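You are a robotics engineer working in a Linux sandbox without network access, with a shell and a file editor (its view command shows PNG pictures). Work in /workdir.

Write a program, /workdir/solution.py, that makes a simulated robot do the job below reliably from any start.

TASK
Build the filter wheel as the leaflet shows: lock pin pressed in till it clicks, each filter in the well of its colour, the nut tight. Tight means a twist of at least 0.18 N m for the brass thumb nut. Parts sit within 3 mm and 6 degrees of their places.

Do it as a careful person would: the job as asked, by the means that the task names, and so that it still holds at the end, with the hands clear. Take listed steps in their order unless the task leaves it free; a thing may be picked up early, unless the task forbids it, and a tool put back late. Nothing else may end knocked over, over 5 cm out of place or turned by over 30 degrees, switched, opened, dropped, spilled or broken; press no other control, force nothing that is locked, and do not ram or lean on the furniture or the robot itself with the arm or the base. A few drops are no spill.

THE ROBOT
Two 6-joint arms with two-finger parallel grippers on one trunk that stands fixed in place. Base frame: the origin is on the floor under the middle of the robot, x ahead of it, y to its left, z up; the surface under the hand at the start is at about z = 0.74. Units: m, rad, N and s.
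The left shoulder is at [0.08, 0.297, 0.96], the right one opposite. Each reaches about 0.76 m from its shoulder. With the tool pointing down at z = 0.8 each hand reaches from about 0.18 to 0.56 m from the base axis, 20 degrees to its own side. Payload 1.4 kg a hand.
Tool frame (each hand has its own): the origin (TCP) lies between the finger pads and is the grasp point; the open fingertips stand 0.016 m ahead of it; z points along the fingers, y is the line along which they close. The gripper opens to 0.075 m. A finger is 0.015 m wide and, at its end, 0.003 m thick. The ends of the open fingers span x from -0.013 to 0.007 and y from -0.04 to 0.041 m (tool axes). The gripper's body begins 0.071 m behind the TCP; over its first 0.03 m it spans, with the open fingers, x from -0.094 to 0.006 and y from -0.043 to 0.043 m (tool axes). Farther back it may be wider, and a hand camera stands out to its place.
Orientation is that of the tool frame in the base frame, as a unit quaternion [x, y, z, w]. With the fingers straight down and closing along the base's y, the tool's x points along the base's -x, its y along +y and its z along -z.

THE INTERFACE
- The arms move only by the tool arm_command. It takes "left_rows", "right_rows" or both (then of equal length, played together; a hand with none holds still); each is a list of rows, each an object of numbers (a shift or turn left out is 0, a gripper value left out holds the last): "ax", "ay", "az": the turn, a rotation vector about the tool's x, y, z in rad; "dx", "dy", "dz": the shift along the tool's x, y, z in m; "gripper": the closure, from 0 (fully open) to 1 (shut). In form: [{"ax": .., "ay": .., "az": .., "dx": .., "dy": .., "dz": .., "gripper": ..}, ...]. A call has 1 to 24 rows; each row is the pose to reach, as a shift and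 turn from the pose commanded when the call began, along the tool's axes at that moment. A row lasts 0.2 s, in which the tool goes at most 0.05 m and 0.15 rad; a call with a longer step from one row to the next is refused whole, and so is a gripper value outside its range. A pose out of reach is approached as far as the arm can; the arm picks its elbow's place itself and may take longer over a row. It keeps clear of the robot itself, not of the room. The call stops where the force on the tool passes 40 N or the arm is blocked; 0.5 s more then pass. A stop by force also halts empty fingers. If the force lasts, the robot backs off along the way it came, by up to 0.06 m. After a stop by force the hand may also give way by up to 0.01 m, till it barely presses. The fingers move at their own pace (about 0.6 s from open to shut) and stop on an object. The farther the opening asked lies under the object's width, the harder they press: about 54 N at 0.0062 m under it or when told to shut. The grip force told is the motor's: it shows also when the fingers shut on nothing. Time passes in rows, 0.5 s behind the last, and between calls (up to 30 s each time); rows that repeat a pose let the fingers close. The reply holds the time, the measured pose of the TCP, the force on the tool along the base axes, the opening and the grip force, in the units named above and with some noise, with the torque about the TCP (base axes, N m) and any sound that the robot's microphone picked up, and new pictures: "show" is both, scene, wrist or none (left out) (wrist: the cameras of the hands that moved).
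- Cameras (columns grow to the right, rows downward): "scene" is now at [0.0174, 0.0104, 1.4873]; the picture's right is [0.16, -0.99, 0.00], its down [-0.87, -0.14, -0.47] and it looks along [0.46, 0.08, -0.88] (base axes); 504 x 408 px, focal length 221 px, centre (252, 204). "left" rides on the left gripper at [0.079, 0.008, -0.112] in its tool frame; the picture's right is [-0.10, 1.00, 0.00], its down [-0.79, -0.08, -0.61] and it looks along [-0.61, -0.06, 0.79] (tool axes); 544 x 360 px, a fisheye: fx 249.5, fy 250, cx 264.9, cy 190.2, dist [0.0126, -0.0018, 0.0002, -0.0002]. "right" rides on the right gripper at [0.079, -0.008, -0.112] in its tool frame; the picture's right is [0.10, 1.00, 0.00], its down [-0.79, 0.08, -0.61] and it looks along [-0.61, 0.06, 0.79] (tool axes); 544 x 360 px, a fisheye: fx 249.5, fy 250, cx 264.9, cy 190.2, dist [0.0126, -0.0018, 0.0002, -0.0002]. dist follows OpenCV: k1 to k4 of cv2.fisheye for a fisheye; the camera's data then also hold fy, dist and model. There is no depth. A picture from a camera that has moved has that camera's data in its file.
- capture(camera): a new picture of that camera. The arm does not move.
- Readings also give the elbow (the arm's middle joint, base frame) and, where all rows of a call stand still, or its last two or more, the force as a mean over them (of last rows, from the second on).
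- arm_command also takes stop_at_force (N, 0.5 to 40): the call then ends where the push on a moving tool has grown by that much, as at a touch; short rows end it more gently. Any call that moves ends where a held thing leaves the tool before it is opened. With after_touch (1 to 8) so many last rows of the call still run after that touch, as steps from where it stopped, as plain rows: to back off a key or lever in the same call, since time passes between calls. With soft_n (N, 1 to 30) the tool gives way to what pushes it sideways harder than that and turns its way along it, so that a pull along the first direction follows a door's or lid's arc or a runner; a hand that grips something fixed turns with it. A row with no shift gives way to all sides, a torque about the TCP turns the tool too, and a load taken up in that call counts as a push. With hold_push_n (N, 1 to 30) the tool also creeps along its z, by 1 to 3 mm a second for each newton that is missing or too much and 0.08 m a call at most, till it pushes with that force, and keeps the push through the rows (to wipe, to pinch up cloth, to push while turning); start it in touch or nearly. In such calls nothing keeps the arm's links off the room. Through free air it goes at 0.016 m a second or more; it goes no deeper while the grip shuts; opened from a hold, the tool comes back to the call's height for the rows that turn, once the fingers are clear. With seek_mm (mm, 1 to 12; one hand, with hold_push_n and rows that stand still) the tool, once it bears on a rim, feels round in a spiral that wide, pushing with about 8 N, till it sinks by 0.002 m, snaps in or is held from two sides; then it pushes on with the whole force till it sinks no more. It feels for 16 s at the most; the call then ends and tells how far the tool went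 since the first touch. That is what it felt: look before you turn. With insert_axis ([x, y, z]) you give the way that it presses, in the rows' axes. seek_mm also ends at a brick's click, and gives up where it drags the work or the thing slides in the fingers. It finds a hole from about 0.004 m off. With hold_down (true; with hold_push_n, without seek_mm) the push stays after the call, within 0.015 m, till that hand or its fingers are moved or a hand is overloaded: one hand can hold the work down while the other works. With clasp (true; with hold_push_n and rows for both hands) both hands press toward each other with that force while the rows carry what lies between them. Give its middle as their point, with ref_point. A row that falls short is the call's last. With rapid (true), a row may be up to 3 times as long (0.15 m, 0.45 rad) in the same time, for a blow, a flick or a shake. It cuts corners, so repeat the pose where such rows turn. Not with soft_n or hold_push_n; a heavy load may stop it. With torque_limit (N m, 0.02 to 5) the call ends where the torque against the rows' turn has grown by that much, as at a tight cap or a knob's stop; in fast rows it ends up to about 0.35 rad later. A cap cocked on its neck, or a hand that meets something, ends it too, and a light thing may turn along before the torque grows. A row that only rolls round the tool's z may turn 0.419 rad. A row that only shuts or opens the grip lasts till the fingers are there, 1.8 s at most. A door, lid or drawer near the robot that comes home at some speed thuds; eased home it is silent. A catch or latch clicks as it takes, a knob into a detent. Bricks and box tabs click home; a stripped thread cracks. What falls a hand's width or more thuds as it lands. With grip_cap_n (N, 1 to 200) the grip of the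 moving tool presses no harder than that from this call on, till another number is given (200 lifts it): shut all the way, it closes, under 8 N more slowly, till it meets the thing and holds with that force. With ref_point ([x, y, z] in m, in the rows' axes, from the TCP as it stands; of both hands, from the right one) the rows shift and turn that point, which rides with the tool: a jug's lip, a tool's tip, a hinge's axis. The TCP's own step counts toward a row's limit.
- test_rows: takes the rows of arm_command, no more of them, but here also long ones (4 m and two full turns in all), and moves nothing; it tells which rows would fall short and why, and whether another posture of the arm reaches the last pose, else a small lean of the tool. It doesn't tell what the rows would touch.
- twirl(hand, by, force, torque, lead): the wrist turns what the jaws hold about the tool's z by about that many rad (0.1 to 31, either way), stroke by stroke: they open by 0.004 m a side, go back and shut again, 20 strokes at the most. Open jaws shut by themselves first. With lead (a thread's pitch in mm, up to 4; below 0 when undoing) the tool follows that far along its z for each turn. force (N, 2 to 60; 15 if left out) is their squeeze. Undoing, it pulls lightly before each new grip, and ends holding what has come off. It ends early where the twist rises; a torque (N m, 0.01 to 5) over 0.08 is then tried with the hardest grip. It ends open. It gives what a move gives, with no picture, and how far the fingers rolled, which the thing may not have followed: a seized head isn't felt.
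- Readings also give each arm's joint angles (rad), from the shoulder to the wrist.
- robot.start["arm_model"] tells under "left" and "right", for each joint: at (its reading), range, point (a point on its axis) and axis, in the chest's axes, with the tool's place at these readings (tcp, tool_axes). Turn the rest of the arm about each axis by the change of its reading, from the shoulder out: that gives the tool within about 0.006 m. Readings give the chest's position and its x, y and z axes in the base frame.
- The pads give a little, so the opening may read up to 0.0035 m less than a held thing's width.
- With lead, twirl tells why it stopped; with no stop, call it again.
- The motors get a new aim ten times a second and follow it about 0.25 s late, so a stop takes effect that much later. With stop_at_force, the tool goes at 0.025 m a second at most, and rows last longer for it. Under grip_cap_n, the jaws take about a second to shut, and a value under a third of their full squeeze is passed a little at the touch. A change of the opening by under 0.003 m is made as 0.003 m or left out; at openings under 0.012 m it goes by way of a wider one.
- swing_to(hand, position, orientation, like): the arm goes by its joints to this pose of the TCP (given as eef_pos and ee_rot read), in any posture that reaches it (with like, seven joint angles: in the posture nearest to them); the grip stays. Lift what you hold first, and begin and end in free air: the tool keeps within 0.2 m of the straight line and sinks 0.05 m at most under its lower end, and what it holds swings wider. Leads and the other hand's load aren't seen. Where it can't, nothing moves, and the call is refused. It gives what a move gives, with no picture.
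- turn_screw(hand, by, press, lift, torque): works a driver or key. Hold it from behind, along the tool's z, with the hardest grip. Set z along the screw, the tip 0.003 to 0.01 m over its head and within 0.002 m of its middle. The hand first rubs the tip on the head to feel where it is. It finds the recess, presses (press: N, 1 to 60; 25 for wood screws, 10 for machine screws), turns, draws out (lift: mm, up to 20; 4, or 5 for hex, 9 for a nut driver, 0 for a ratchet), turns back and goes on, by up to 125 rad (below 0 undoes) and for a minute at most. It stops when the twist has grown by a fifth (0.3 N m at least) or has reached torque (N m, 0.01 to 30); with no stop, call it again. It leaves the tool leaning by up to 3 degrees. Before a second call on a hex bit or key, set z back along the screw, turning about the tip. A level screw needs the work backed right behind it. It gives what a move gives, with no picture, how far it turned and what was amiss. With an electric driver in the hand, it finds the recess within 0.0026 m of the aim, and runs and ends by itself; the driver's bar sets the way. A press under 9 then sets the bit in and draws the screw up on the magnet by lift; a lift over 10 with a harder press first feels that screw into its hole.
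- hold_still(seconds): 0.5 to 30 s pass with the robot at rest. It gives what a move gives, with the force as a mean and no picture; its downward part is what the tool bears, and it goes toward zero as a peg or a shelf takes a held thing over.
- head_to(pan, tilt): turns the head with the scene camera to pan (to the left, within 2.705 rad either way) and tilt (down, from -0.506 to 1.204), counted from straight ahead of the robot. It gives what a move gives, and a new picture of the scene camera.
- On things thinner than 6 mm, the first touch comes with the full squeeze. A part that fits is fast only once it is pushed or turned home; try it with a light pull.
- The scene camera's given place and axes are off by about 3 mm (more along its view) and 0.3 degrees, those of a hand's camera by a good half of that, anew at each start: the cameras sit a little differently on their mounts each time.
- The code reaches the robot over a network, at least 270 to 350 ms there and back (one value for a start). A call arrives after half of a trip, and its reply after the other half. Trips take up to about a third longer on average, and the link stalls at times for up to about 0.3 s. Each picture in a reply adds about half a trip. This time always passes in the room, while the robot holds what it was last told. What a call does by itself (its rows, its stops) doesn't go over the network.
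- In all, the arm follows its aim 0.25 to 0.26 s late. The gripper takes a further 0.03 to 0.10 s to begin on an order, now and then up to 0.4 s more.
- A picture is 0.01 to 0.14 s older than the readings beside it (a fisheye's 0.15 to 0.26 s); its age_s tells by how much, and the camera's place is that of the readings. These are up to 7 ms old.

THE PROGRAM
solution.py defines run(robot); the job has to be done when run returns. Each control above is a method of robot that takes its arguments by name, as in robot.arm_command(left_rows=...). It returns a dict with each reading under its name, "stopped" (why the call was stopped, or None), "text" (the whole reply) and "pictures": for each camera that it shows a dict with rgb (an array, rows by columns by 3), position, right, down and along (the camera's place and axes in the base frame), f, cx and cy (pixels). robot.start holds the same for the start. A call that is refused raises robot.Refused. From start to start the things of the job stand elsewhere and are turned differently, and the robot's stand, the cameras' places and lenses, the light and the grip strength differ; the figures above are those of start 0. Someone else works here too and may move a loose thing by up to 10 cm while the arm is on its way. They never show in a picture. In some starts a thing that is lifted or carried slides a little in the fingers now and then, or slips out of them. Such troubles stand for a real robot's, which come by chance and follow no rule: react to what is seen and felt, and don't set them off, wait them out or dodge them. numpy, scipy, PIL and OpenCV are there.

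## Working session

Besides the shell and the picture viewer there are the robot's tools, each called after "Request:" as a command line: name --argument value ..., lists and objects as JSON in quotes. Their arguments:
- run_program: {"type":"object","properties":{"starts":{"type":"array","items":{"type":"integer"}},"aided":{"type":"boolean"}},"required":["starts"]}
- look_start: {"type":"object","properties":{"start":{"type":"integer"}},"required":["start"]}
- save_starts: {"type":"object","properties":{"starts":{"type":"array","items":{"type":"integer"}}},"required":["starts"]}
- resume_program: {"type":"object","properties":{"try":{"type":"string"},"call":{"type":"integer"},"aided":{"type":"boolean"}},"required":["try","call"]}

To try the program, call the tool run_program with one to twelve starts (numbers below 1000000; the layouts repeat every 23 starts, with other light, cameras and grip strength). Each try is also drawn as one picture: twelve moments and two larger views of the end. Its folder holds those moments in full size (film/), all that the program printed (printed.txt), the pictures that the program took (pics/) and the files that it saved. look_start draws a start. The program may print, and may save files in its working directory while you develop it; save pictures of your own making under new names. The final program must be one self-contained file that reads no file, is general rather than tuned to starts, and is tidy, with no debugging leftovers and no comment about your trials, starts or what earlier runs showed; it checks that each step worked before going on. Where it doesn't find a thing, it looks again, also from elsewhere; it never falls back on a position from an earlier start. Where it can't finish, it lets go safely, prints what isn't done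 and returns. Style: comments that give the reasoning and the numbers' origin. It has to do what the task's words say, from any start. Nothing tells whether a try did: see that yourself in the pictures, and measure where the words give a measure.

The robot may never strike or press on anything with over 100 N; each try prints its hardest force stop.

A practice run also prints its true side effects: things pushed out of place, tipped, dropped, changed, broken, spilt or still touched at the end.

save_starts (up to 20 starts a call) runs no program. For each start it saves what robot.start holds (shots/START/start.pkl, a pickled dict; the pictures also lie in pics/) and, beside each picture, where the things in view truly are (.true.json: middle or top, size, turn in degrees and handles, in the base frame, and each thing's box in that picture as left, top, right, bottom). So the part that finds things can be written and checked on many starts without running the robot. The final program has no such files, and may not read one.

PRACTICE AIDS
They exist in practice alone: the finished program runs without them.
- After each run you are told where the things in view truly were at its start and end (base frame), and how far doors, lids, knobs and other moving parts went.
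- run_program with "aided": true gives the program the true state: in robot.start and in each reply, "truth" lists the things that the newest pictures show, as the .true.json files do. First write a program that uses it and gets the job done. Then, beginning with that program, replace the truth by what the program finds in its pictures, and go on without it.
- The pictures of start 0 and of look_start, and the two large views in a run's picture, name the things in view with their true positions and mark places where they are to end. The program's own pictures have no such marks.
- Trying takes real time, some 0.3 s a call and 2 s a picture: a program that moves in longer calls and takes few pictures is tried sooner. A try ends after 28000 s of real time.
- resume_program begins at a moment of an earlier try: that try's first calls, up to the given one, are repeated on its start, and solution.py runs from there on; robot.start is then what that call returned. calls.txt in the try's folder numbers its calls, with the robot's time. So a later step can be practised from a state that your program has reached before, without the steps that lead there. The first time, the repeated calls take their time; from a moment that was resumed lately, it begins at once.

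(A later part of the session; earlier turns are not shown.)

```bash
cd /workdir; cat src/a_geom.py src/d_arm.py
```

```text
import itertools
from collections import Counter, namedtuple

import cv2
import numpy as np
from scipy.optimize import linear_sum_assignment
from scipy.spatial.transform import Rotation

MM = 1e-3
DEG = np.pi / 180
TABLE = 0.74
EX, EY, EZ = np.eye(3)
DOWN = np.diag([-1.0, 1.0, -1.0])       # fingers straight down, closing along the base's y


class Trouble(Exception):
    """A step did not work out."""


class Lost(Trouble):
    """A part is not where it was believed to be."""

    def __init__(self, part):
        super().__init__(f'the {part.name} is not where it was')
        self.part = part


# ---------------------------------------------------------------- geometry

def rot(vector):
    return cv2.Rodrigues(np.asarray(vector, float))[0]


def rotvec(R):
    return Rotation.from_matrix(R).as_rotvec()


def unit(v):
    return v / (np.linalg.norm(v, axis=-1, keepdims=True) + 1e-12)


def skew(v):
    return np.array([[0, -v[2], v[1]], [v[2], 0, -v[0]], [-v[1], v[0], 0]])


def wrap(angle):
    return (angle + np.pi) % (2 * np.pi) - np.pi


def heading(v):
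    return np.arctan2(v[1], v[0])


def pitch(v):
    return np.arctan2(v[0], v[2])


def polar(radius, angle, z=0.0):
    return np.array([radius * np.cos(angle), radius * np.sin(angle), z])


def attitude(yaw, lean):
    """Tool axes for fingers that lean from the vertical toward the direction yaw.

    With a positive lean the hand's camera is on the low side."""
    return rot(yaw * EZ) @ rot(-lean * EY) @ DOWN


class Lens:
    """Pinhole or OpenCV fisheye projection, in the camera's axes."""

    def __init__(self, picture):
        self.f = np.array([picture['f'], picture.get('fy', picture['f'])], float)
        self.centre = np.array([picture['cx'], picture['cy']], float)
        self.bend = None if picture.get('dist') is None else [*picture['dist'][::-1], 1.0]

    def project(self, points):
        if self.bend is None:
            return points[..., :2] / np.maximum(points[..., 2:], MM) * self.f + self.centre
        off = np.linalg.norm(points[..., :2], axis=-1, keepdims=True) + 1e-12
        angle = np.arctan2(off, points[..., 2:])
        return points[..., :2] * angle * np.polyval(self.bend, angle ** 2) / off * self.f + self.centre

    def rays(self, pixels):
        flat = (pixels - self.centre) / self.f
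        off = np.linalg.norm(flat, axis=-1, keepdims=True) + 1e-12
        if self.bend is None:
            angle = np.arctan(off)
        else:
            angle = off
            for _ in range(3):
                angle = off / np.polyval(self.bend, angle ** 2)
        return np.concatenate([flat / off * np.sin(angle), np.cos(angle)], -1)


class Chain:
    """Kinematics of one arm, from robot.start['arm_model']."""

    JOINTS = [0, 1, 3, 4, 5, 6]         # the third of the seven readings is no real joint
    BEND = 0.36     # with a straighter elbow its friction would read as the 40 N that stop a call
    FOLD = 2.75     # with a sharper elbow the hand may meet the upper arm
    # Measured on the arms: each joint's stiffness in N m/rad, and how far its aim must lead before
    # it breaks loose, in rad, signed so that a shake of all of them barely moves the tool.
    STIFF = np.array([40, 80, 80, 10, 10, 8])
    STICK = np.array([4, 12, -12, 8, 5, 5]) * 1e-3

    def __init__(self, start, side):
        model = start['arm_model'][side]
        origin, axes = np.array(start['chest position']), np.array(start['chest axes']).T
        self.home = np.array(model['at'])[self.JOINTS]
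        self.low, self.high = np.array(model['range'])[self.JOINTS].T
        self.high[2] = self.FOLD
        self.points = np.array(model['point'])[self.JOINTS] @ axes.T + origin
        self.axes = unit(np.array(model['axis'])[self.JOINTS] @ axes.T)
        self.tcp = axes @ model['tcp'] + origin
        self.tool = Rotation.from_matrix(axes @ np.array(model['tool_axes']).T).as_matrix()
        self.shoulder = self.points[0]
        rest = self.home.copy()
        rest[0] -= heading(np.cross(self.axes[1], EZ)) / self.axes[0, 2]
        rest[4] -= np.arcsin(self.axes[5] @ self.axes[3]) / (np.cross(self.axes[4], self.axes[5]) @ self.axes[3])
        rest[5] = 0
        p, R, J, points = self.forward(rest)
        axes = J[3:].T
        wrist = points[5] + axes[5] * (axes[5] @ (points[4] - points[5]))
        self.rest = rest, R, axes, points, wrist, R.T @ (wrist - p)

    def forward(self, q):
        """Tool place, tool axes, 6 x 6 Jacobian, and a point on each joint's axis."""
        R, shift = np.eye(3), np.zeros(3)
        axes, points = np.empty((6, 3)), np.empty((6, 3))
        for i in range(6):
            axes[i], points[i] = R @ self.axes[i], R @ self.points[i] + shift
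            R = R @ rot(self.axes[i] * (q[i] - self.home[i]))
            shift = points[i] - R @ self.points[i]
        p = R @ self.tcp + shift
        return p, R @ self.tool, np.hstack([np.cross(axes, p - points), axes]).T, points

    def inverse(self, p, R, bend=BEND):
        """Joint angles, elbow up, for a tool pose, and their margin: how far they are from a stop
        in rad, or from the end of the reach in dm; negative if the pose is out of reach.

        The arm is a base turn, three pitch joints in one plane, and a yaw and a roll joint whose
        axes meet. All is reckoned from a rest pose that has that plane along the base's x."""
        rest, tool, axes, points, wrist, in_tool = self.rest
        target = p + R @ in_tool - self.shoulder
        back = rot(-heading(target) * EZ)
        turn = back @ R @ tool.T
        roll_axis = turn @ axes[5]
        swivel = np.arcsin(np.clip(roll_axis[1] / np.cross(axes[4], axes[5])[1], -1, 1))
        dip = wrap(pitch(roll_axis) - pitch(axes[5]))
        roll = cv2.Rodrigues(rot(-swivel * axes[4]) @ rot(-dip * EY) @ turn)[0].ravel() @ axes[5]
        span = back @ target + self.shoulder - rot(dip * EY) @ (wrist - points[3]) - points[1]
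        upper, fore = points[2] - points[1], points[3] - points[2]
        a, b, c = (np.hypot(v[0], v[2]) for v in (upper, fore, span))
        spare = np.sqrt(a * a + b * b + 2 * a * b * np.cos(bend)) - c
        c += min(spare, 0)
        lift, drop = np.arccos(np.clip([(a * a + c * c - b * b) / (2 * a * c),
                                        (b * b + c * c - a * a) / (2 * b * c)], -1, 1))
        first, second = pitch(span) - lift - pitch(upper), pitch(span) + drop - pitch(fore)
        q = rest + [heading(target) * axes[0, 2], first, second - first, dip - second, swivel, roll]
        return q, min(10 * spare, np.min(q - self.low), np.min(self.high - q))

    def loads(self, q):
        """Each joint's torque from 1 kg at the elbow, at the wrist and in the hand, in N m."""
        p, R, J, points = self.forward(q)
        torque = np.zeros(6)
        for place, carriers in ((points[2], 2), (points[3], 3), (p + R @ [-0.04, 0, -0.13], 6)):
            moments = np.cross(place - points[:carriers], -9.81 * EZ)
            torque[:carriers] += np.sum(J[3:, :carriers].T * moments, axis=1)
        return torque



# ---------------------------------------------------------------- moving an arm

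def hull(opening):
    """Spheres (x, y, z, radius) that trace the outside of a hand, in the tool's axes."""
    half, spheres = opening / 2 / MM, []
    for z in (16.8, 13.8, 8, 1, -6, -14, -23, -33, -45, -57):
        thick = max(5.7 - 0.176 * z, 3.1 - 0.412 * z)
        back = 6 if z > 14 else 0.895 * z - 19.3
        for x in np.linspace(back, 6.6, 2 + int((6.6 - back) / 9)):
            spheres += [(x, s * y, z, 0) for s in (-1, 1) for y in (half, half + thick)]
    # The rack that drives the fingers; the body; the camera on its bracket; the wrist.
    spheres += itertools.product((-94, -75), np.linspace(-43, 43, 7), (-54, -68), [0])
    spheres += itertools.product(np.linspace(-82, -6, 5), np.linspace(-33, 33, 4), (-83, -103), [14])
    spheres += [(x, y, z, r) for x, z, r in ((82, -114, 24), (50, -125, 22), (20, -125, 22)) for y in (-8, 8)]
    spheres += [(-44, 0, z, 55) for z in (-150, -190, -230)]
    return np.array(spheres) * MM


class Arm:
    """Drives one hand. The poses that it is given are true ones, as the belief has them."""

    def __init__(self, robot, world, side):
        self.robot, self.world, self.side = robot, world, side
        self.hand = world.hands[side]
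        self.chain = self.hand.chain
        self.aim = self.hand.q.copy()       # the commanded pose, as joint angles
        self.held, self.parked, self.adrift, self.failed = None, False, False, []
        self.reply, self.told, self.view, self.seen = None, '', None, {}

    def take(self, reply):
        self.reply, self.told = reply, self.told + reply['text']
        self.hand.read(reply, None if reply['stopped'] else self.aim)
        self.adrift |= bool(reply['stopped']) or 'out of reach' in reply['text']
        if reply['stopped']:
            self.aim = self.hand.q.copy()
        if self.held:
            if self.hand.opening < GRIPS[self.held.name].width - 6 * MM:
                raise Lost(self.let_go())
            self.world.belief.loosen(self.held.slot, 0.1 * self.held.loose)
        picture = (reply.get('pictures') or {}).get(self.side)
        if picture:
            self.view = View(picture, self.hand.camera)
            self.seen = self.world.observe(self.view)

    def let_go(self):
        """The part in the hand stays behind, about where it is now."""
        part, self.held = self.held, None
        part.loose = spreads(4, 4, 8, 4)
        part.attach(self.world.table, 0.4 * part.loose)
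        return part

    def send(self, path, opening=None, look=False, **options):
        """Play a list of joint vectors, one a row. Tells whether they were played to the end."""
        # A fisheye picture is up to 0.26 s old and the arm 0.26 s late: two rows let it settle.
        path, self.parked, self.told = list(path) + [path[-1]] * 2 * look, False, ''
        for first in range(0, len(path), 24):
            p, R = self.chain.forward(self.aim)[:2]
            rows = []
            for q in path[first:first + 24]:
                place, axes = self.chain.forward(q)[:2]
                step = np.r_[(place - p) @ R, rotvec(R.T @ axes)]
                rows.append(dict(zip(('dx', 'dy', 'dz', 'ax', 'ay', 'az'), step.tolist())))
            if opening is not None:
                rows[0]['gripper'] = float(np.clip(1 - opening / 0.075, 0, 1))
            show = {'show': 'wrist'} if look and first + 24 >= len(path) else {}
            reply = self.robot.arm_command(**{self.side + '_rows': rows}, **show, **options)
            self.aim = q
            self.take(reply)
            if reply['stopped']:
                if 'torque_limit' in options:
                    return False
                raise Trouble(reply['stopped'])
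        return True

    def stay(self, opening=None, look=False):
        """Stand still; four rows give the fingers the time to move."""
        self.send([self.aim] * (1 if opening is None else 4), opening, look)

    def anchor(self):
        """In free air: after a stop the commanded pose is only roughly known, so name it outright."""
        aim = np.clip(self.hand.q, self.chain.low + 0.01, self.chain.high - 0.01)
        p, R = self.chain.forward(aim)[:2]
        reply = self.robot.swing_to(hand=self.side, position=p.tolist(), like=np.insert(aim, 2, 0).tolist(),
                                    orientation=Rotation.from_matrix(R).as_quat().tolist())
        self.aim, self.adrift = aim, False
        self.take(reply)

    def shunned(self, p, R):
        """How often the hand has failed within about 3 cm and 20 degrees of this pose."""
        return sum(np.exp(-np.sum((p - place)[:2] ** 2) / 0.03 ** 2 - np.sum((R - axes) ** 2) / 0.5 ** 2)
                   for place, axes in self.failed)

    def lag(self):
        return np.linalg.norm(self.chain.forward(self.aim)[0] - self.chain.forward(self.hand.q)[0])

    def pushing(self, q, force):
        """The aim that makes the soft joints push with this force on something that holds them at q."""
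        return q + force @ self.chain.forward(q)[2][:3] / Chain.STIFF

    def joints(self, p, R):
        """The aim for a pose, with the weight of a held part made up for."""
        q = self.hand.joints_for(p, R)[0]
        q = self.pushing(q, GRIPS[self.held.name].weight * EZ) if self.held else q
        return np.clip(q, self.chain.low + 0.01, self.chain.high - 0.01)

    def paced(self, corners, stride):
        """Rows from the aim through these joint vectors, none longer than stride. They start and
        end slowly: after an abrupt stop the soft arm overshoots by a quarter of its last step."""
        corners = np.array([self.aim, *corners])
        poses = [self.chain.forward(q)[:2] for q in corners]
        # A row may turn three times as many rad as it may go metres.
        costs = [max(np.linalg.norm(b[0] - a[0]), np.linalg.norm(rotvec(a[1].T @ b[1])) / 3) + 1e-9
                 for a, b in zip(poses, poses[1:])]
        way, count = np.r_[0, np.cumsum(costs)], 4 + int(sum(costs) / stride) + int(min(sum(costs) / 0.03, 4))
        steps = np.minimum.reduce([np.arange(count) + 0.5, np.arange(count)[::-1] + 0.5, np.full(count, 4)])
        marks = way[-1] * np.cumsum(steps) / steps.sum()
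        return list(np.array([np.interp(marks, way, column) for column in corners.T]).T)

    def straight(self, start, end):
        (p, R), turn = start, rotvec(end[1] @ start[1].T)
        count = 1 + int(max(np.linalg.norm(end[0] - p) / 0.02, np.linalg.norm(turn) / 0.08))
        return [self.joints(p + (end[0] - p) * k, rot(turn * k) @ R) for k in np.linspace(0, 1, count + 1)[1:]]

    def line(self, p, R, stride=0.025):
        return self.paced(self.straight(self.hand.pose(), (p, R)), stride)

    def easing(self, p, R):
        """Rows that end right at a pose: a shake that dies away leaves no joint stuck short of it."""
        rows = self.line(p, R)
        rows += [rows[-1]] * 9
        return rows[:-13] + [q + 3 * Chain.STICK * (-1) ** k * (1 - k / 12) for k, q in enumerate(rows[-13:])]

    def rise(self, height, **options):
        p, R = self.hand.pose()
        self.send(self.line(p + height * EZ, R), **options)

    def bulk(self, opening):
        """Spheres around the hand and what it holds."""
        spheres = hull(opening)
        if self.held:
            p, R = self.held.local()
            rims = np.array([solid.at + polar(solid.radius, angle, z) for solid in self.held.solids
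                             for z in (solid.low, solid.high) for angle in np.arange(0, 360, 30) * DEG])
            spheres = np.vstack([spheres, np.c_[p + rims @ R.T, np.zeros(len(rims))]])
        return spheres

    def travel(self, p, R, opening=None, look=False):
        """Rise, go round the shoulder, and come down. A part is carried no higher than it takes to
        clear things, so that it would not fall far; an empty hand keeps more distance."""
        world, start = self.world, self.hand.pose()
        spheres = self.bulk(max(self.hand.opening, opening or 0))
        margin = (22 if self.held else 45) * MM
        floor = TABLE + (0.2 if not world.parts['lamp'].known else 0.03 if self.held else 0.08)
        first, last = self.joints(*start), self.joints(p, R)
        shares = np.linspace(0, 1, 2 + int(np.abs(last - first).max() / 0.04))
        places, turns = zip(*[self.hand.pose_at(first + k * (last - first)) for k in shares])
        places, apart = np.array(places), [self.held] if self.held else []
        for place, axes in zip(places, turns):
            place[2] = max(min(start[0][2], p[2]), floor - np.min(spheres[:, :3] @ axes[2] - spheres[:, 3]))
            while place[2] < TABLE + 0.3 and world.clearance(place, axes, spheres, *apart) < margin:
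                place[2] += 5 * MM
        # Climb ahead of time, by 15 mm a step, and from and to the two ends.
        heights = np.r_[max(places[0, 2], start[0][2]), places[1:-1, 2], max(places[-1, 2], p[2])]
        steps = np.abs(np.arange(len(shares))[:, None] - np.arange(len(shares)))
        places[:, 2] = np.max(heights - 15 * MM * np.maximum(steps - 1, 0), axis=1)
        if places[0, 2] > start[0][2] + 4 * MM:
            self.rise(places[0, 2] - start[0][2])
        if self.adrift:
            self.anchor()
        descend = places[-1, 2] > p[2] + 2 * MM
        self.send(self.paced([self.joints(*pose) for pose in zip(places[1:], turns[1:])], 0.035),
                  opening, look and not descend)
        if descend:
            self.send(self.line(p, R), look=look)
        if self.lag() > 35 * MM:        # friction accounts for up to 20 mm at full stretch
            self.adrift = True
            self.failed.append((p, R))
            raise Trouble('the hand falls short of its goal')

    def park(self):
        """Swing out to the arm's own side, out of the head camera's view of the table."""
        if not self.parked:
            away = 50 * DEG * np.sign(self.chain.shoulder[1])
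            self.travel(self.chain.shoulder * [1, 1, 0] + polar(0.27, away, 1.0), attitude(away, 0))
            self.parked = True

    def vantage(self, point, distance, aside):
        """A pose from which the camera has a point in the middle of its picture, or None."""
        yaw = heading(point - self.chain.shoulder) + aside
        for lean, back in itertools.product(np.arange(-10, 41, 10) * DEG, (1, 1.25, 1.5)):
            R = attitude(yaw, lean)
            p = point - R @ (self.hand.lens_at + back * distance * self.hand.lens_axes[:, 2])
            if self.hand.joints_for(p, R)[1] > 0.1 and self.world.clearance(p, R, hull(0.075)) > 0.03:
                return p, R
        return None
```

```bash
cd /workdir; cat src/b_shapes.py src/e_plan.py
```

```text
# ---------------------------------------------------------------- shapes
#
# Sizes are in mm, each part with its origin in the middle of its underside. They are the
# parts' own, as measured with the hand cameras. Colours are linear RGB over the table's.

BLACK, GREY, STEEL = (0.05, 0.05, 0.05), (0.38, 0.4, 0.46), (1.3, 1.33, 1.4)
WHITE, BRASS, SLATE = (1.9, 1.95, 2.05), (0.6, 0.36, 0.04), (0.115, 0.125, 0.155)
GLOW, DARK = (1.7, 1.5, 0.7), (0.08, 0.08, 0.08)
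TINTS = {'purple': (0.4, 0.13, 0.85), 'blue': (0.085, 0.31, 1.25), 'green': (0.07, 0.65, 0.19),
         'yellow': (1.6, 1.18, 0.06), 'orange': (1.6, 0.48, 0.07), 'red': (1.18, 0.08, 0.075)}
# In the hand's shadow these may be brighter or darker than the table: only their outlines tell.
PALE = ('diffuser', 'washer')
# The wells lie on a 52 mm circle, at these angles from the turret's tab.
WELLS = {name: polar(52 * MM, angle * DEG) for name, angle in
         dict(purple=210, blue=150, green=90, yellow=30, orange=330, red=270).items()}
WINDOW = np.array([0, -52, 38]) * MM
SOCKET = np.array([88, 0, 38]) * MM


class Tube:
    """An upright cylinder, perhaps with holes (x, y, radius) right through it."""

    def __init__(self, colour, radius, low, high, at=(0, 0), bore=0, holes=(), bevel=0.0,
                 edges='top foot wall bore'):
        self.colour, self.edges = np.array(colour), edges.split()
        self.radius, self.low, self.high, self.bevel = np.array([radius, low, high, bevel]) * MM
        self.at, self.bore = np.array([*at[:2], 0]) * MM, bore * MM
        self.holes = [np.array(hole) * MM for hole in ([(*at[:2], bore)] if bore else holes)]
        self.middle = self.at + EZ * (self.low + self.high) / 2
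        self.span = np.hypot(self.radius, (self.high - self.low) / 2)

    @staticmethod
    def chord(origin, rays, x, y, radius):
        """Where rays enter and leave an endless upright cylinder (NaN for a miss)."""
        offset, flat = origin[:2] - (x, y), rays[:, :2]
        a, b = np.sum(flat * flat, axis=1) + 1e-12, flat @ offset
        square = b * b - a * (offset @ offset - radius ** 2)
        root = np.sqrt(np.where(square > 0, square, np.nan))
        return (-b - root) / a, (-b + root) / a

    def hit(self, origin, rays):
        """Distance along each ray (inf for a miss) and the surface's normal there."""
        faces = (np.array([[self.low], [self.high]]) - origin[2]) / (rays[:, 2] + 1e-12)
        enter, leave = self.chord(origin, rays, *self.at[:2], self.radius)
        near, far = np.maximum(enter, faces.min(0)), np.minimum(leave, faces.max(0))
        outward = (origin + near[:, None] * rays - self.at) * [1, 1, 0] / self.radius
        normals = np.where((near > enter)[:, None], -np.sign(rays[:, 2:]) * EZ, outward)
        for hole in self.holes:
            enter, leave = self.chord(origin, rays, *hole)
            inside = (enter < near) & (near < leave)
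            near = np.where(inside, leave, near)
            normals[inside] = -0.8 * EZ     # little light gets into a hole
        return np.where((near < far) & (near > 0), near, np.inf), normals

    def curves(self, step):
        """Edges as (points, tangents, outward directions, radius of rounding)."""
        rims = (('top', self.radius - self.bevel, self.high - self.bevel, 1, 1, self.bevel),
                ('foot', self.radius - self.bevel, self.low + self.bevel, 1, -1, self.bevel),
                ('bore', self.bore, self.high, -1, 1, 0))
        for name, radius, z, out, up, rounding in rims:
            if name in self.edges and radius > 0:
                count = int(np.clip(2 * np.pi * radius / step, 8, 80))
                angles = (np.arange(count) + 0.5) * 2 * np.pi / count
                radial = np.c_[np.cos(angles), np.sin(angles), 0 * angles]
                yield self.at + radius * radial + z * EZ, np.cross(EZ, radial), unit(out * radial + up * EZ), rounding
        if 'wall' in self.edges:
            for sense in (1, -1):
                yield line(self.at + (self.low + self.bevel) * EZ,
                           self.at + (self.high - self.bevel) * EZ, step, None, self.radius, sense)

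    def gap(self, points):
        """Distance of points from the solid, holes not counted; negative inside."""
        out = np.linalg.norm((points - self.at)[:, :2], axis=1) - self.radius
        up = np.maximum(self.low - points[:, 2], points[:, 2] - self.high)
        return np.hypot(np.maximum(out, 0), np.maximum(up, 0)) + np.minimum(np.maximum(out, up), 0)


def line(a, b, step, outward, rounding, sense=1):
    count = int(np.clip(np.linalg.norm(b - a) / step, 1, 30))
    points = a + np.outer((np.arange(count) + 0.5) / count, b - a)
    tangents = np.tile(sense * unit(b - a), (count, 1))
    return points, tangents, None if outward is None else np.tile(outward, (count, 1)), rounding


class Block:
    """A convex solid: all points with normal . point <= offset for each (normal, offset)."""

    def __init__(self, colour, planes, middle, span, lines=()):
        planes = np.array(planes, float)
        planes /= np.linalg.norm(planes[:, :3], axis=1, keepdims=True)
        self.colour, self.normals, self.offsets = np.array(colour), planes[:, :3], planes[:, 3] * MM
        self.middle, self.span, self.lines = np.array(middle) * MM, span * MM, lines

    def hit(self, origin, rays):
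        slope = rays @ self.normals.T + 1e-12
        reach = (self.offsets - self.normals @ origin) / slope
        entries = np.where(slope < 0, reach, -np.inf)
        near, far = entries.max(1), np.where(slope > 0, reach, np.inf).min(1)
        return np.where((near < far) & (near > 0), near, np.inf), self.normals[entries.argmax(1)]

    def curves(self, step):
        for a, b, outward, rounding in self.lines:
            yield line(np.array(a) * MM, np.array(b) * MM, step, unit(np.array(outward, float)), rounding * MM)

    def gap(self, points):
        beyond = points @ self.normals.T - self.offsets
        return beyond.max(1)


def box(colour, low, high, rounding=None):
    """An upright box; with a radius of rounding its twelve edges can be fitted to a picture."""
    low, high = np.array(low, float), np.array(high, float)
    middle, half, lines = (low + high) / 2, (high - low) / 2, []
    if rounding is not None:
        for axis, signs in itertools.product(range(3), itertools.product((-1, 1), repeat=2)):
            outward, along = np.insert(signs, axis, 0), np.eye(3)[axis] * (half[axis] - 2 * rounding)
            centre = middle + outward * (half - rounding)
            lines.append((centre - along, centre + along, outward, rounding))
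    planes = np.vstack([np.c_[np.eye(3), high], -np.c_[np.eye(3), low]])
    return Block(colour, planes, middle, np.linalg.norm(half), lines)


def cell(tint):
    return [Tube(BLACK, 15.95, 0, 14.8, bevel=0.3),
            Tube(tint, 15.96, 5, 10.8, edges='top'),
            Tube(tint, 13.05, 14.8, 15.1, edges='top')]


def leaflet():
    """An A3 sheet that leans back by 30 degrees, with its pictures as dark patches."""
    up, back = np.array([0.5, 0, 0.866]), np.array([0.866, 0, -0.5])

    def patch(shade, left, right, low, high, proud=0.3, deep=0):
        planes = [(*up, high), (*-up, -low), (*EY, -left), (*-EY, right), (*-back, proud), (*back, deep)]
        middle = up * (low + high) / 2 - EY * (left + right) / 2
        return Block((shade,) * 3, planes, middle, np.hypot(right - left, high - low) / 2 + deep)

    return [patch(1.4, -212, 212, 0, 303, proud=0, deep=6),
            patch(0.2, -145, -60, 22, 72), patch(0.25, 62, 142, 9, 74),
            patch(0.5, -190, -120, 105, 148), patch(0.55, -102, 199, 92, 130),
            patch(0.15, -194, -117, 193, 237), patch(0.5, -93, 172, 190, 232),
            patch(0.6, -206, 0, 272, 292)]


SHAPES = {
    'floor': [box((np.nan,) * 3, (-1500, -1500, -2), (0, 1500, -1))],   # masks what lies off the table
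    'leaflet': leaflet(),
    'lamp': [box(SLATE, (-100, -88, 1.4), (104, 88, 38), rounding=4),
             Tube(STEEL, 22.1, 38, 41, at=WINDOW / MM, bore=18.5, edges='top'),
             Tube(GLOW, 18.5, 38, 38.2, at=WINDOW / MM, edges=''),
             Tube(WHITE, 8.85, 38, 51, at=SOCKET / MM, bore=3.1, edges='top wall bore'),
             Tube(SLATE, 5, 38, 86, edges=''),
             Tube(GREY, 3, 86, 104, edges='')],
    'turret': [Tube(GREY, 78, 0.4, 4.2, holes=[(*well[:2] / MM, 14) for well in WELLS.values()],
                    edges='top foot'),
               Tube(GREY, 10.5, 0.4, 4.1, at=SOCKET / MM, bore=3.5, edges='top foot'),
               Tube(GREY, 15, 4.2, 34, bore=5.5, edges='top wall bore'),
               *[Tube(TINTS[name], 20.4, 4.2, 9, at=well / MM, bore=16.5, edges='top foot bore')
                 for name, well in WELLS.items()]],
    'collar': [Tube(BRASS, 12, 0, 14, bore=5.5, bevel=0.3, edges='top foot wall')],
    'diffuser': [Tube(WHITE, 17.7, 0, 11.9, edges='top')],
    'pin': [Tube(TINTS['red'], 7, 14, 34, bevel=0.8), Tube(GREY, 2.5, 0, 14, edges='wall')],
    'holder': [Tube(SLATE, 24, 0, 2.5, edges='top foot'), Tube(SLATE, 20, 2.5, 20, bore=3.6, edges='top wall bore')],
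    **{name: cell(tint) for name, tint in TINTS.items()},
    'keeper': [Tube(BLACK, 39.1, 0, 2, bore=15.5, edges='top foot'), Tube(BLACK, 19.5, 2, 14, bore=15.5)],
    'washer': [Tube(WHITE, 17.85, 0, 10, bore=3.4, edges='top bore')],
    'nut': [Tube(BRASS, 14.1, 4, 15, bore=3.1, bevel=0.3, edges='top wall bore'),
            Tube(BRASS, 8.5, 0, 4, bore=3.1, edges='')],
}

# Where test_rows says that a hand meets the robot's body, with 20 mm to spare.
TRUNK = box(DARK, (-300, -500, 0), (175, 500, 865))

# The diameter that the jaws take, and from where to where along the axis; how far above the part's
# underside the fingers must end, to clear the rims around its seat (mm); its weight (N).
Grip = namedtuple('Grip', 'width low high clear weight')
GRIPS = {name: Grip(*np.array(sizes) * MM, weight) for name, (*sizes, weight) in dict(
    collar=(24, 0, 14, 2, 0.4), diffuser=(35.4, 0, 12, 4, 0.15), turret=(30, 4, 34, 12, 0.9),
    pin=(14, 14, 34, 17, 0.05), keeper=(39, 2, 14, 3.5, 0.2), washer=(35.7, 0, 10, 1, 0.6),
    nut=(28, 4, 15, 5, 0.6), **dict.fromkeys(TINTS, (32, 0, 15, 6, 0.1))).items()}
TWINS = [('collar', 'nut'), ('diffuser', 'washer'), tuple(TINTS)]     # parts of like shape


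def waist(name):
    return (GRIPS[name].low + GRIPS[name].high) / 2 * EZ


def axis_of(yaw, tilt):
    return rot(yaw * EZ) @ rot(-tilt * EY) @ EZ


def underside(name, tilt):
    """How far a tilted part reaches below the middle of its gripped length."""
    return max(solid.radius * abs(np.sin(tilt)) + (waist(name)[2] - z) * np.cos(tilt)
               for solid in SHAPES[name] for z in (solid.low, solid.high))


def hand_shape(opening):
    """The two wedge fingers and the gripper's body, in the tool's axes."""
    solids, half = [], opening / 2 / MM
    for s in (-1, 1):
        common = [(1, 0, 0, 6.6), (0, -s, 0, -half), (0, 0, 1, 16.8), (0, 0, -1, 75),
                  (-1, 0, 0.895, 19.3), (0, s, 0, half + 24)]
        corners = [(-34, 1.1, -16.5), (-6.9, -0.5, 13.8), (6, 0, 16.85), (6.6, 2.7, 17.1),
                   (6.65, 7.67, -11.2), (6.8, 20.4, -42)]
        corners = [(x, s * (half + y), z) for x, y, z in corners]
        outline = [(a, b, out, 0) for a, b, out in
                   zip(corners, corners[1:], [(0, -s, 0), (0, -s, 0), EZ, (0, s, 0), (0, s, 0)])]
        middle = (-30, s * (half + 10), -35)
        solids += [Block(DARK, common + [(0, s, 0.176, half + 5.7)], middle, 70, outline),
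                   Block(DARK, common + [(0, s, 0.412, half + 3.1)], middle, 70)]
    # The body is marked as of unknown colour, which masks it in the pictures.
    return solids + [box((np.nan,) * 3, (-94, -max(half + 30, 55), -200), (9, max(half + 30, 55), -57))]



# ---------------------------------------------------------------- choosing a grip
#
# Every part is round, and the jaws close across its axis. So a part keeps its slant to the
# fingers while it is carried: to tilt it, the hand leans differently at the two ends of the way.

PLAY = 5 * MM       # between each open finger and the part
TIPS = np.array([[6.6, 0, 16.8], [-6.9, 0, 13.8]]) * MM     # the corners of a finger's end
# Over the bare table the gripper's rack allows about -38 degrees, and the camera 50.
LEANS = np.array([-46, -43, -40, -37, -34, -30, -25, -12, 0, 10, 20, 30, 40, 44, 47, 50, 53, 56, 60]) * DEG
YAWS = np.arange(-180, 180, 10) * DEG

# A way for a part to rest: the middle of its gripped length, its tilt for a hand with one of these
# yaws, how far below that middle the fingers may go, how hard it may have to be pushed there, and
# by how much an open finger may brush a neighbour.
Rest = namedtuple('Rest', 'middle tilt yaws depth push brush', defaults=[0, 0])
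Leg = namedtuple('Leg', 'merit arm hold start start_yaw end end_yaw')


def rests(name, middle, axis):
    """The ways to describe a part with this axis: a tilted one can be taken from either end."""
    tilt = np.arccos(np.clip(axis[2], -1, 1))
    if np.sin(tilt) < 0.2:
        ways = [(np.pi * (axis[2] < 0), YAWS)]
    else:
        ways = [(tilt, [heading(-axis)]), (-tilt, [heading(axis)])]
    depth = underside(name, ways[0][0]) - (max(GRIPS[name].clear, 1.5 * MM) if tilt < 1 else 1.5 * MM)
    return [Rest(middle, tilt, yaws, depth) for tilt, yaws in ways]


def hold_for(name, slant, *ends):
    """The part's middle and axis in the tool's axes, where the pads overlap it most."""
    R, grip = attitude(0, slant), GRIPS[name]
    ahead, up = np.meshgrid(np.arange(-25, 25, 0.5), np.arange(-25, 25, 0.5))
    places = np.c_[ahead.ravel(), 0 * up.ravel(), up.ravel()] * MM
    for end in ends:
        vertical = rot(end.tilt * EY) @ EZ
        places = places[places @ vertical + np.min(TIPS @ R.T @ vertical) > -end.depth - 1e-6]
    touch = np.outer(np.linspace(-0.5, 0.5, 9), (grip.high - grip.low) * EZ)
    x, _, z = np.moveaxis((touch - places[:, None]) @ R / MM, 2, 0)
    inside = np.minimum.reduce([6.6 - x, 15 + 0.217 * x - 0.976 * z, 14.4 + 0.745 * x - 0.667 * z, (z + 20) / 2])
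    return -places[np.argmax(np.tanh(inside / 4).sum(1))] @ R, EZ @ R


def tool_pose(hold, middle, axis, yaw):
    """The pose in which a tool with this yaw has its part at this middle, with this axis."""
    def triad(first, across):
        normal = unit(np.cross(first, across))
        return np.array([first, normal, np.cross(first, normal)])

    R = triad(axis, polar(1, yaw + np.pi / 2)).T @ triad(hold[1], EY)
    return middle - R @ hold[0], R


class Planner:
    """Finds the next leg of a part's way to its seat."""

    GOOD = 1.2      # merit of a leg with some room and some reach to spare at both ends

    def __init__(self, arms, part):
        self.arms, self.part, self.world = arms, part, arms[0].world
        width = GRIPS[part.name].width
        self.spheres, self.holds, self.stances = hull(width + 2 * PLAY), {}, {}
        # The spindle is thin enough to pass between those spheres, so it is tested the other way round.
        self.fingers = hand_shape(width)[:4] + hand_shape(width + 2 * PLAY)[:4]
        heights = np.arange(44, 105, 6) * MM
        self.spindle = np.array([self.world.parts['lamp'].point(height * EZ) for height in heights])
        self.girth = np.where(heights < 88 * MM, 5, 3) * MM

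    def merit(self, arm, hold, rest, yaw):
        """How well an arm can stand at the part, push on it and rise from it; 0 if it cannot."""
        chain, spheres = arm.chain, self.spheres
        p, R = tool_pose(hold, rest.middle, axis_of(yaw, rest.tilt), yaw)
        q, margin = arm.hand.joints_for(p, R)
        if margin < 0.02:
            return 0
        margin = min(margin, arm.hand.joints_for(p + 0.04 * EZ, R)[1])
        failures = arm.shunned(p, R)
        room = min(self.world.clearance(p, R, spheres, self.part) + rest.brush * (1 - failures / 2),
                   *(np.min(solid.gap((self.spindle - p) @ R) - self.girth) for solid in self.fingers))
        if rest.push:
            aim = arm.pushing(q, -rest.push * EZ)
            place, axes = chain.forward(aim)[:2]
            margin = min(margin, *(aim - chain.low), *(chain.high - aim))
            room = min(room, *(TRUNK.gap(place + spheres[:, :3] @ axes.T) - spheres[:, 3] + 15 * MM))
        if margin < 0.02 or room <= 0:
            return 0
        off = abs(wrap(yaw - heading(rest.middle - chain.shoulder)))
        merit = 0.6 * np.sqrt(min(margin / 0.4, 1)) + np.sqrt(min(room / (7 * MM), 1)) - 0.1 * off
        return max(merit, 0.01) * 0.6 ** failures

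    def stance(self, arm, hold, rest):
        """(merit, yaw) of the best way to stand at a rest, or None."""
        key = arm.side, *hold[0], *hold[1], *rest.middle, rest.tilt, rest.brush, *rest.yaws
        if key not in self.stances:
            self.stances[key] = max((self.merit(arm, hold, rest, yaw), yaw) for yaw in rest.yaws)
        return self.stances[key] if self.stances[key][0] else None

    def leg(self, starts, ends, upright=0.5):
        """The best way to carry the part in one grip, or None. Each rad of lean costs so much merit."""
        options = []
        for arm, start, end, lean in itertools.product(self.arms, starts, ends, LEANS):
            last = wrap(lean - start.tilt + end.tilt)
            if LEANS[0] - 1e-6 < last < LEANS[-1] + 1e-6:
                key = lean, start.tilt, end.tilt, start.depth, end.depth
                if key not in self.holds:
                    self.holds[key] = hold_for(self.part.name, lean - start.tilt, start, end)
                hold = self.holds[key]
                here = self.stance(arm, hold, start)
                there = here and self.stance(arm, hold, end)
                if there:
                    merit = here[0] + there[0] - upright * (abs(lean) + abs(last))
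                    options.append(Leg(merit, arm, hold, start, here[1], end, there[1]))
        return max(options, key=lambda leg: leg.merit, default=None)

    def sweep(self, rest):
        """For turning a seated part: arm, hold, and the widest range of yaw that a hand can cover."""
        options = []
        for arm, lean in itertools.product(self.arms, np.arange(0, 41, 10) * DEG):
            hold = hold_for(self.part.name, lean, rest)
            yaws = heading(rest.middle - arm.chain.shoulder) + np.arange(-120, 121, 5) * DEG
            for good, run in itertools.groupby(yaws, lambda yaw: self.merit(arm, hold, rest, yaw) > 0.7):
                run = list(run)
                if good and len(run) > 4:
                    options.append((run[-1] - run[0] - 2 * lean, arm, hold, run[0], run[-1]))
        if not options:
            raise Trouble('no hand can turn the ' + self.part.name)
        return max(options, key=lambda option: option[0])[1:]

    def spots(self, near):
        """Free places on the table, those that both arms reach with ease first."""
        span = max(solid.radius for solid in self.part.solids)
        edge, top = self.world.parts['floor'].pose()[0][0], self.world.table.pose()[0][2]
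        grid = np.array([(x, y, top + 5 * MM) for x in np.arange(edge + span + 0.03, 0.6, 0.02)
                         for y in np.arange(-0.3, 0.55, 0.02)])
        room = np.array([self.world.room(point[None], self.part)[0] for point in grid]) - span
        cost = 0.3 * np.linalg.norm(grid - near, axis=1) + grid[:, 0] - 4 * np.minimum(room, 0.045)
        chosen = []
        for point in grid[room > 0.022][np.argsort(cost[room > 0.022])]:
            if all(np.linalg.norm(point - old) > 0.06 for old in chosen):
                chosen.append(point)
                yield point - 5 * MM * EZ

    def route(self, seat, brush=0.0):
        """The first leg toward the seat: right there if it can be, else to a spot on the table
        where the other arm or another grip can take over."""
        name, axis = self.part.name, self.part.pose()[1][:, 2]
        starts = [rest._replace(brush=brush) for rest in rests(name, self.part.point(waist(name)), axis)]
        direct = self.leg(starts, [seat])
        if direct and direct.merit > self.GOOD:
            return direct
        axes = [] if name == 'pin' else [EZ] if axis[2] > -0.5 else [-EZ]
        if name == 'pin' or axis[2] < 0.5:
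            axes += [polar(1, yaw) for yaw in YAWS[::2]]
        options = [(direct.merit + 0.3, direct)] if direct else []
        for spot in itertools.islice(self.spots((starts[0].middle + seat.middle) / 2), 12):
            for way in axes:
                stops = rests(name, spot + underside(name, np.arccos(way[2])) * EZ, way)
                first = self.leg(starts, stops)
                second = first and self.leg(stops, [seat])
                if second:
                    options.append((min(first.merit, second.merit), first))
                elif first:     # no further from there yet, but nearer the robot or more upright
                    gain = way[2] - axis[2] + 4 * (starts[0].middle[0] - spot[0])
                    options += [(gain + 0.1 * first.merit - 10, first)] if gain > 0.3 else []
            if options and max(option[0] for option in options) > self.GOOD + 0.3:
                break
        return max(options, key=lambda option: option[0], default=(0, None))[1]

    def slide(self, seat):
        """For a part that no hand can grip where it lies: an arm, its tool's axes, and the shift
        by which a shut fingertip can draw the part to where it can be gripped; or None.

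        Rolled so that the camera is at its side, a hand reaches 3 cm farther and clears more."""
        name, world, spheres = self.part.name, self.world, hull(0)
        middle, axis = self.part.point(waist(name)), self.part.pose()[1][:, 2]
        top, span = crown(self.part), max(solid.radius for solid in self.part.solids)

        def room(arm, R, shift):
            p = top + shift - R @ lowest(spheres, R)
            if min(arm.hand.joints_for(p + up * EZ, R)[1] for up in (0, 0.04)) < 0.02:
                return -1
            return world.clearance(p, R, spheres, self.part)

        # Beyond about 45 degrees of lean the pad no longer touches, and the finger skids on glass.
        ways = []
        for arm, yaw, lean, roll in itertools.product(self.arms, (-20, 0, 20), range(15, 55, 5), range(-120, 121, 30)):
            R = attitude(heading(top - arm.chain.shoulder) + yaw * DEG, lean * DEG) @ rot(roll * DEG * EZ)
            gap = room(arm, R, 0)
            if gap > -3 * MM:
                ways.append((min(gap / MM, 5) - 0.3 * lean - 4 * arm.shunned(top, R), arm, R))
        ways = sorted(ways, key=lambda way: -way[0])[:25]
        for length, yaw in itertools.product((0.04, 0.07, 0.1, 0.14) if ways else (), YAWS[::2]):
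            line = np.outer(np.linspace(0.2, 1, 5), polar(length, yaw))
            if line[-1, 0] < 0.5 * length and world.room(middle + line, self.part).min() > span + 4 * MM:
                stops = rests(name, middle + line[-1], axis)
                nearest = [next(self.spots(middle), middle)[:2], middle[2]]
                leg = self.leg(stops, [seat]) or self.leg(stops, rests(name, np.hstack(nearest), axis))
                for _, arm, R in ways if leg and leg.merit > self.GOOD else ():
                    if min(room(arm, R, shift) for shift in line) > 2 * MM:
                        return arm, R, line[-1]
        return None


def crown(part):
    """The middle of a resting part's top."""
    tilt = np.arccos(np.clip(part.pose()[1][2, 2], -1, 1))
    return part.point(waist(part.name)) + underside(part.name, np.pi - tilt) * EZ


def lowest(spheres, R):
    """The lowest point of the fingers' ends, in the tool's axes."""
    ends = spheres[spheres[:, 2] > 13 * MM, :3]
    heights = ends @ R[2]
    return ends[heights < heights.min() + 0.5 * MM].mean(0)
```

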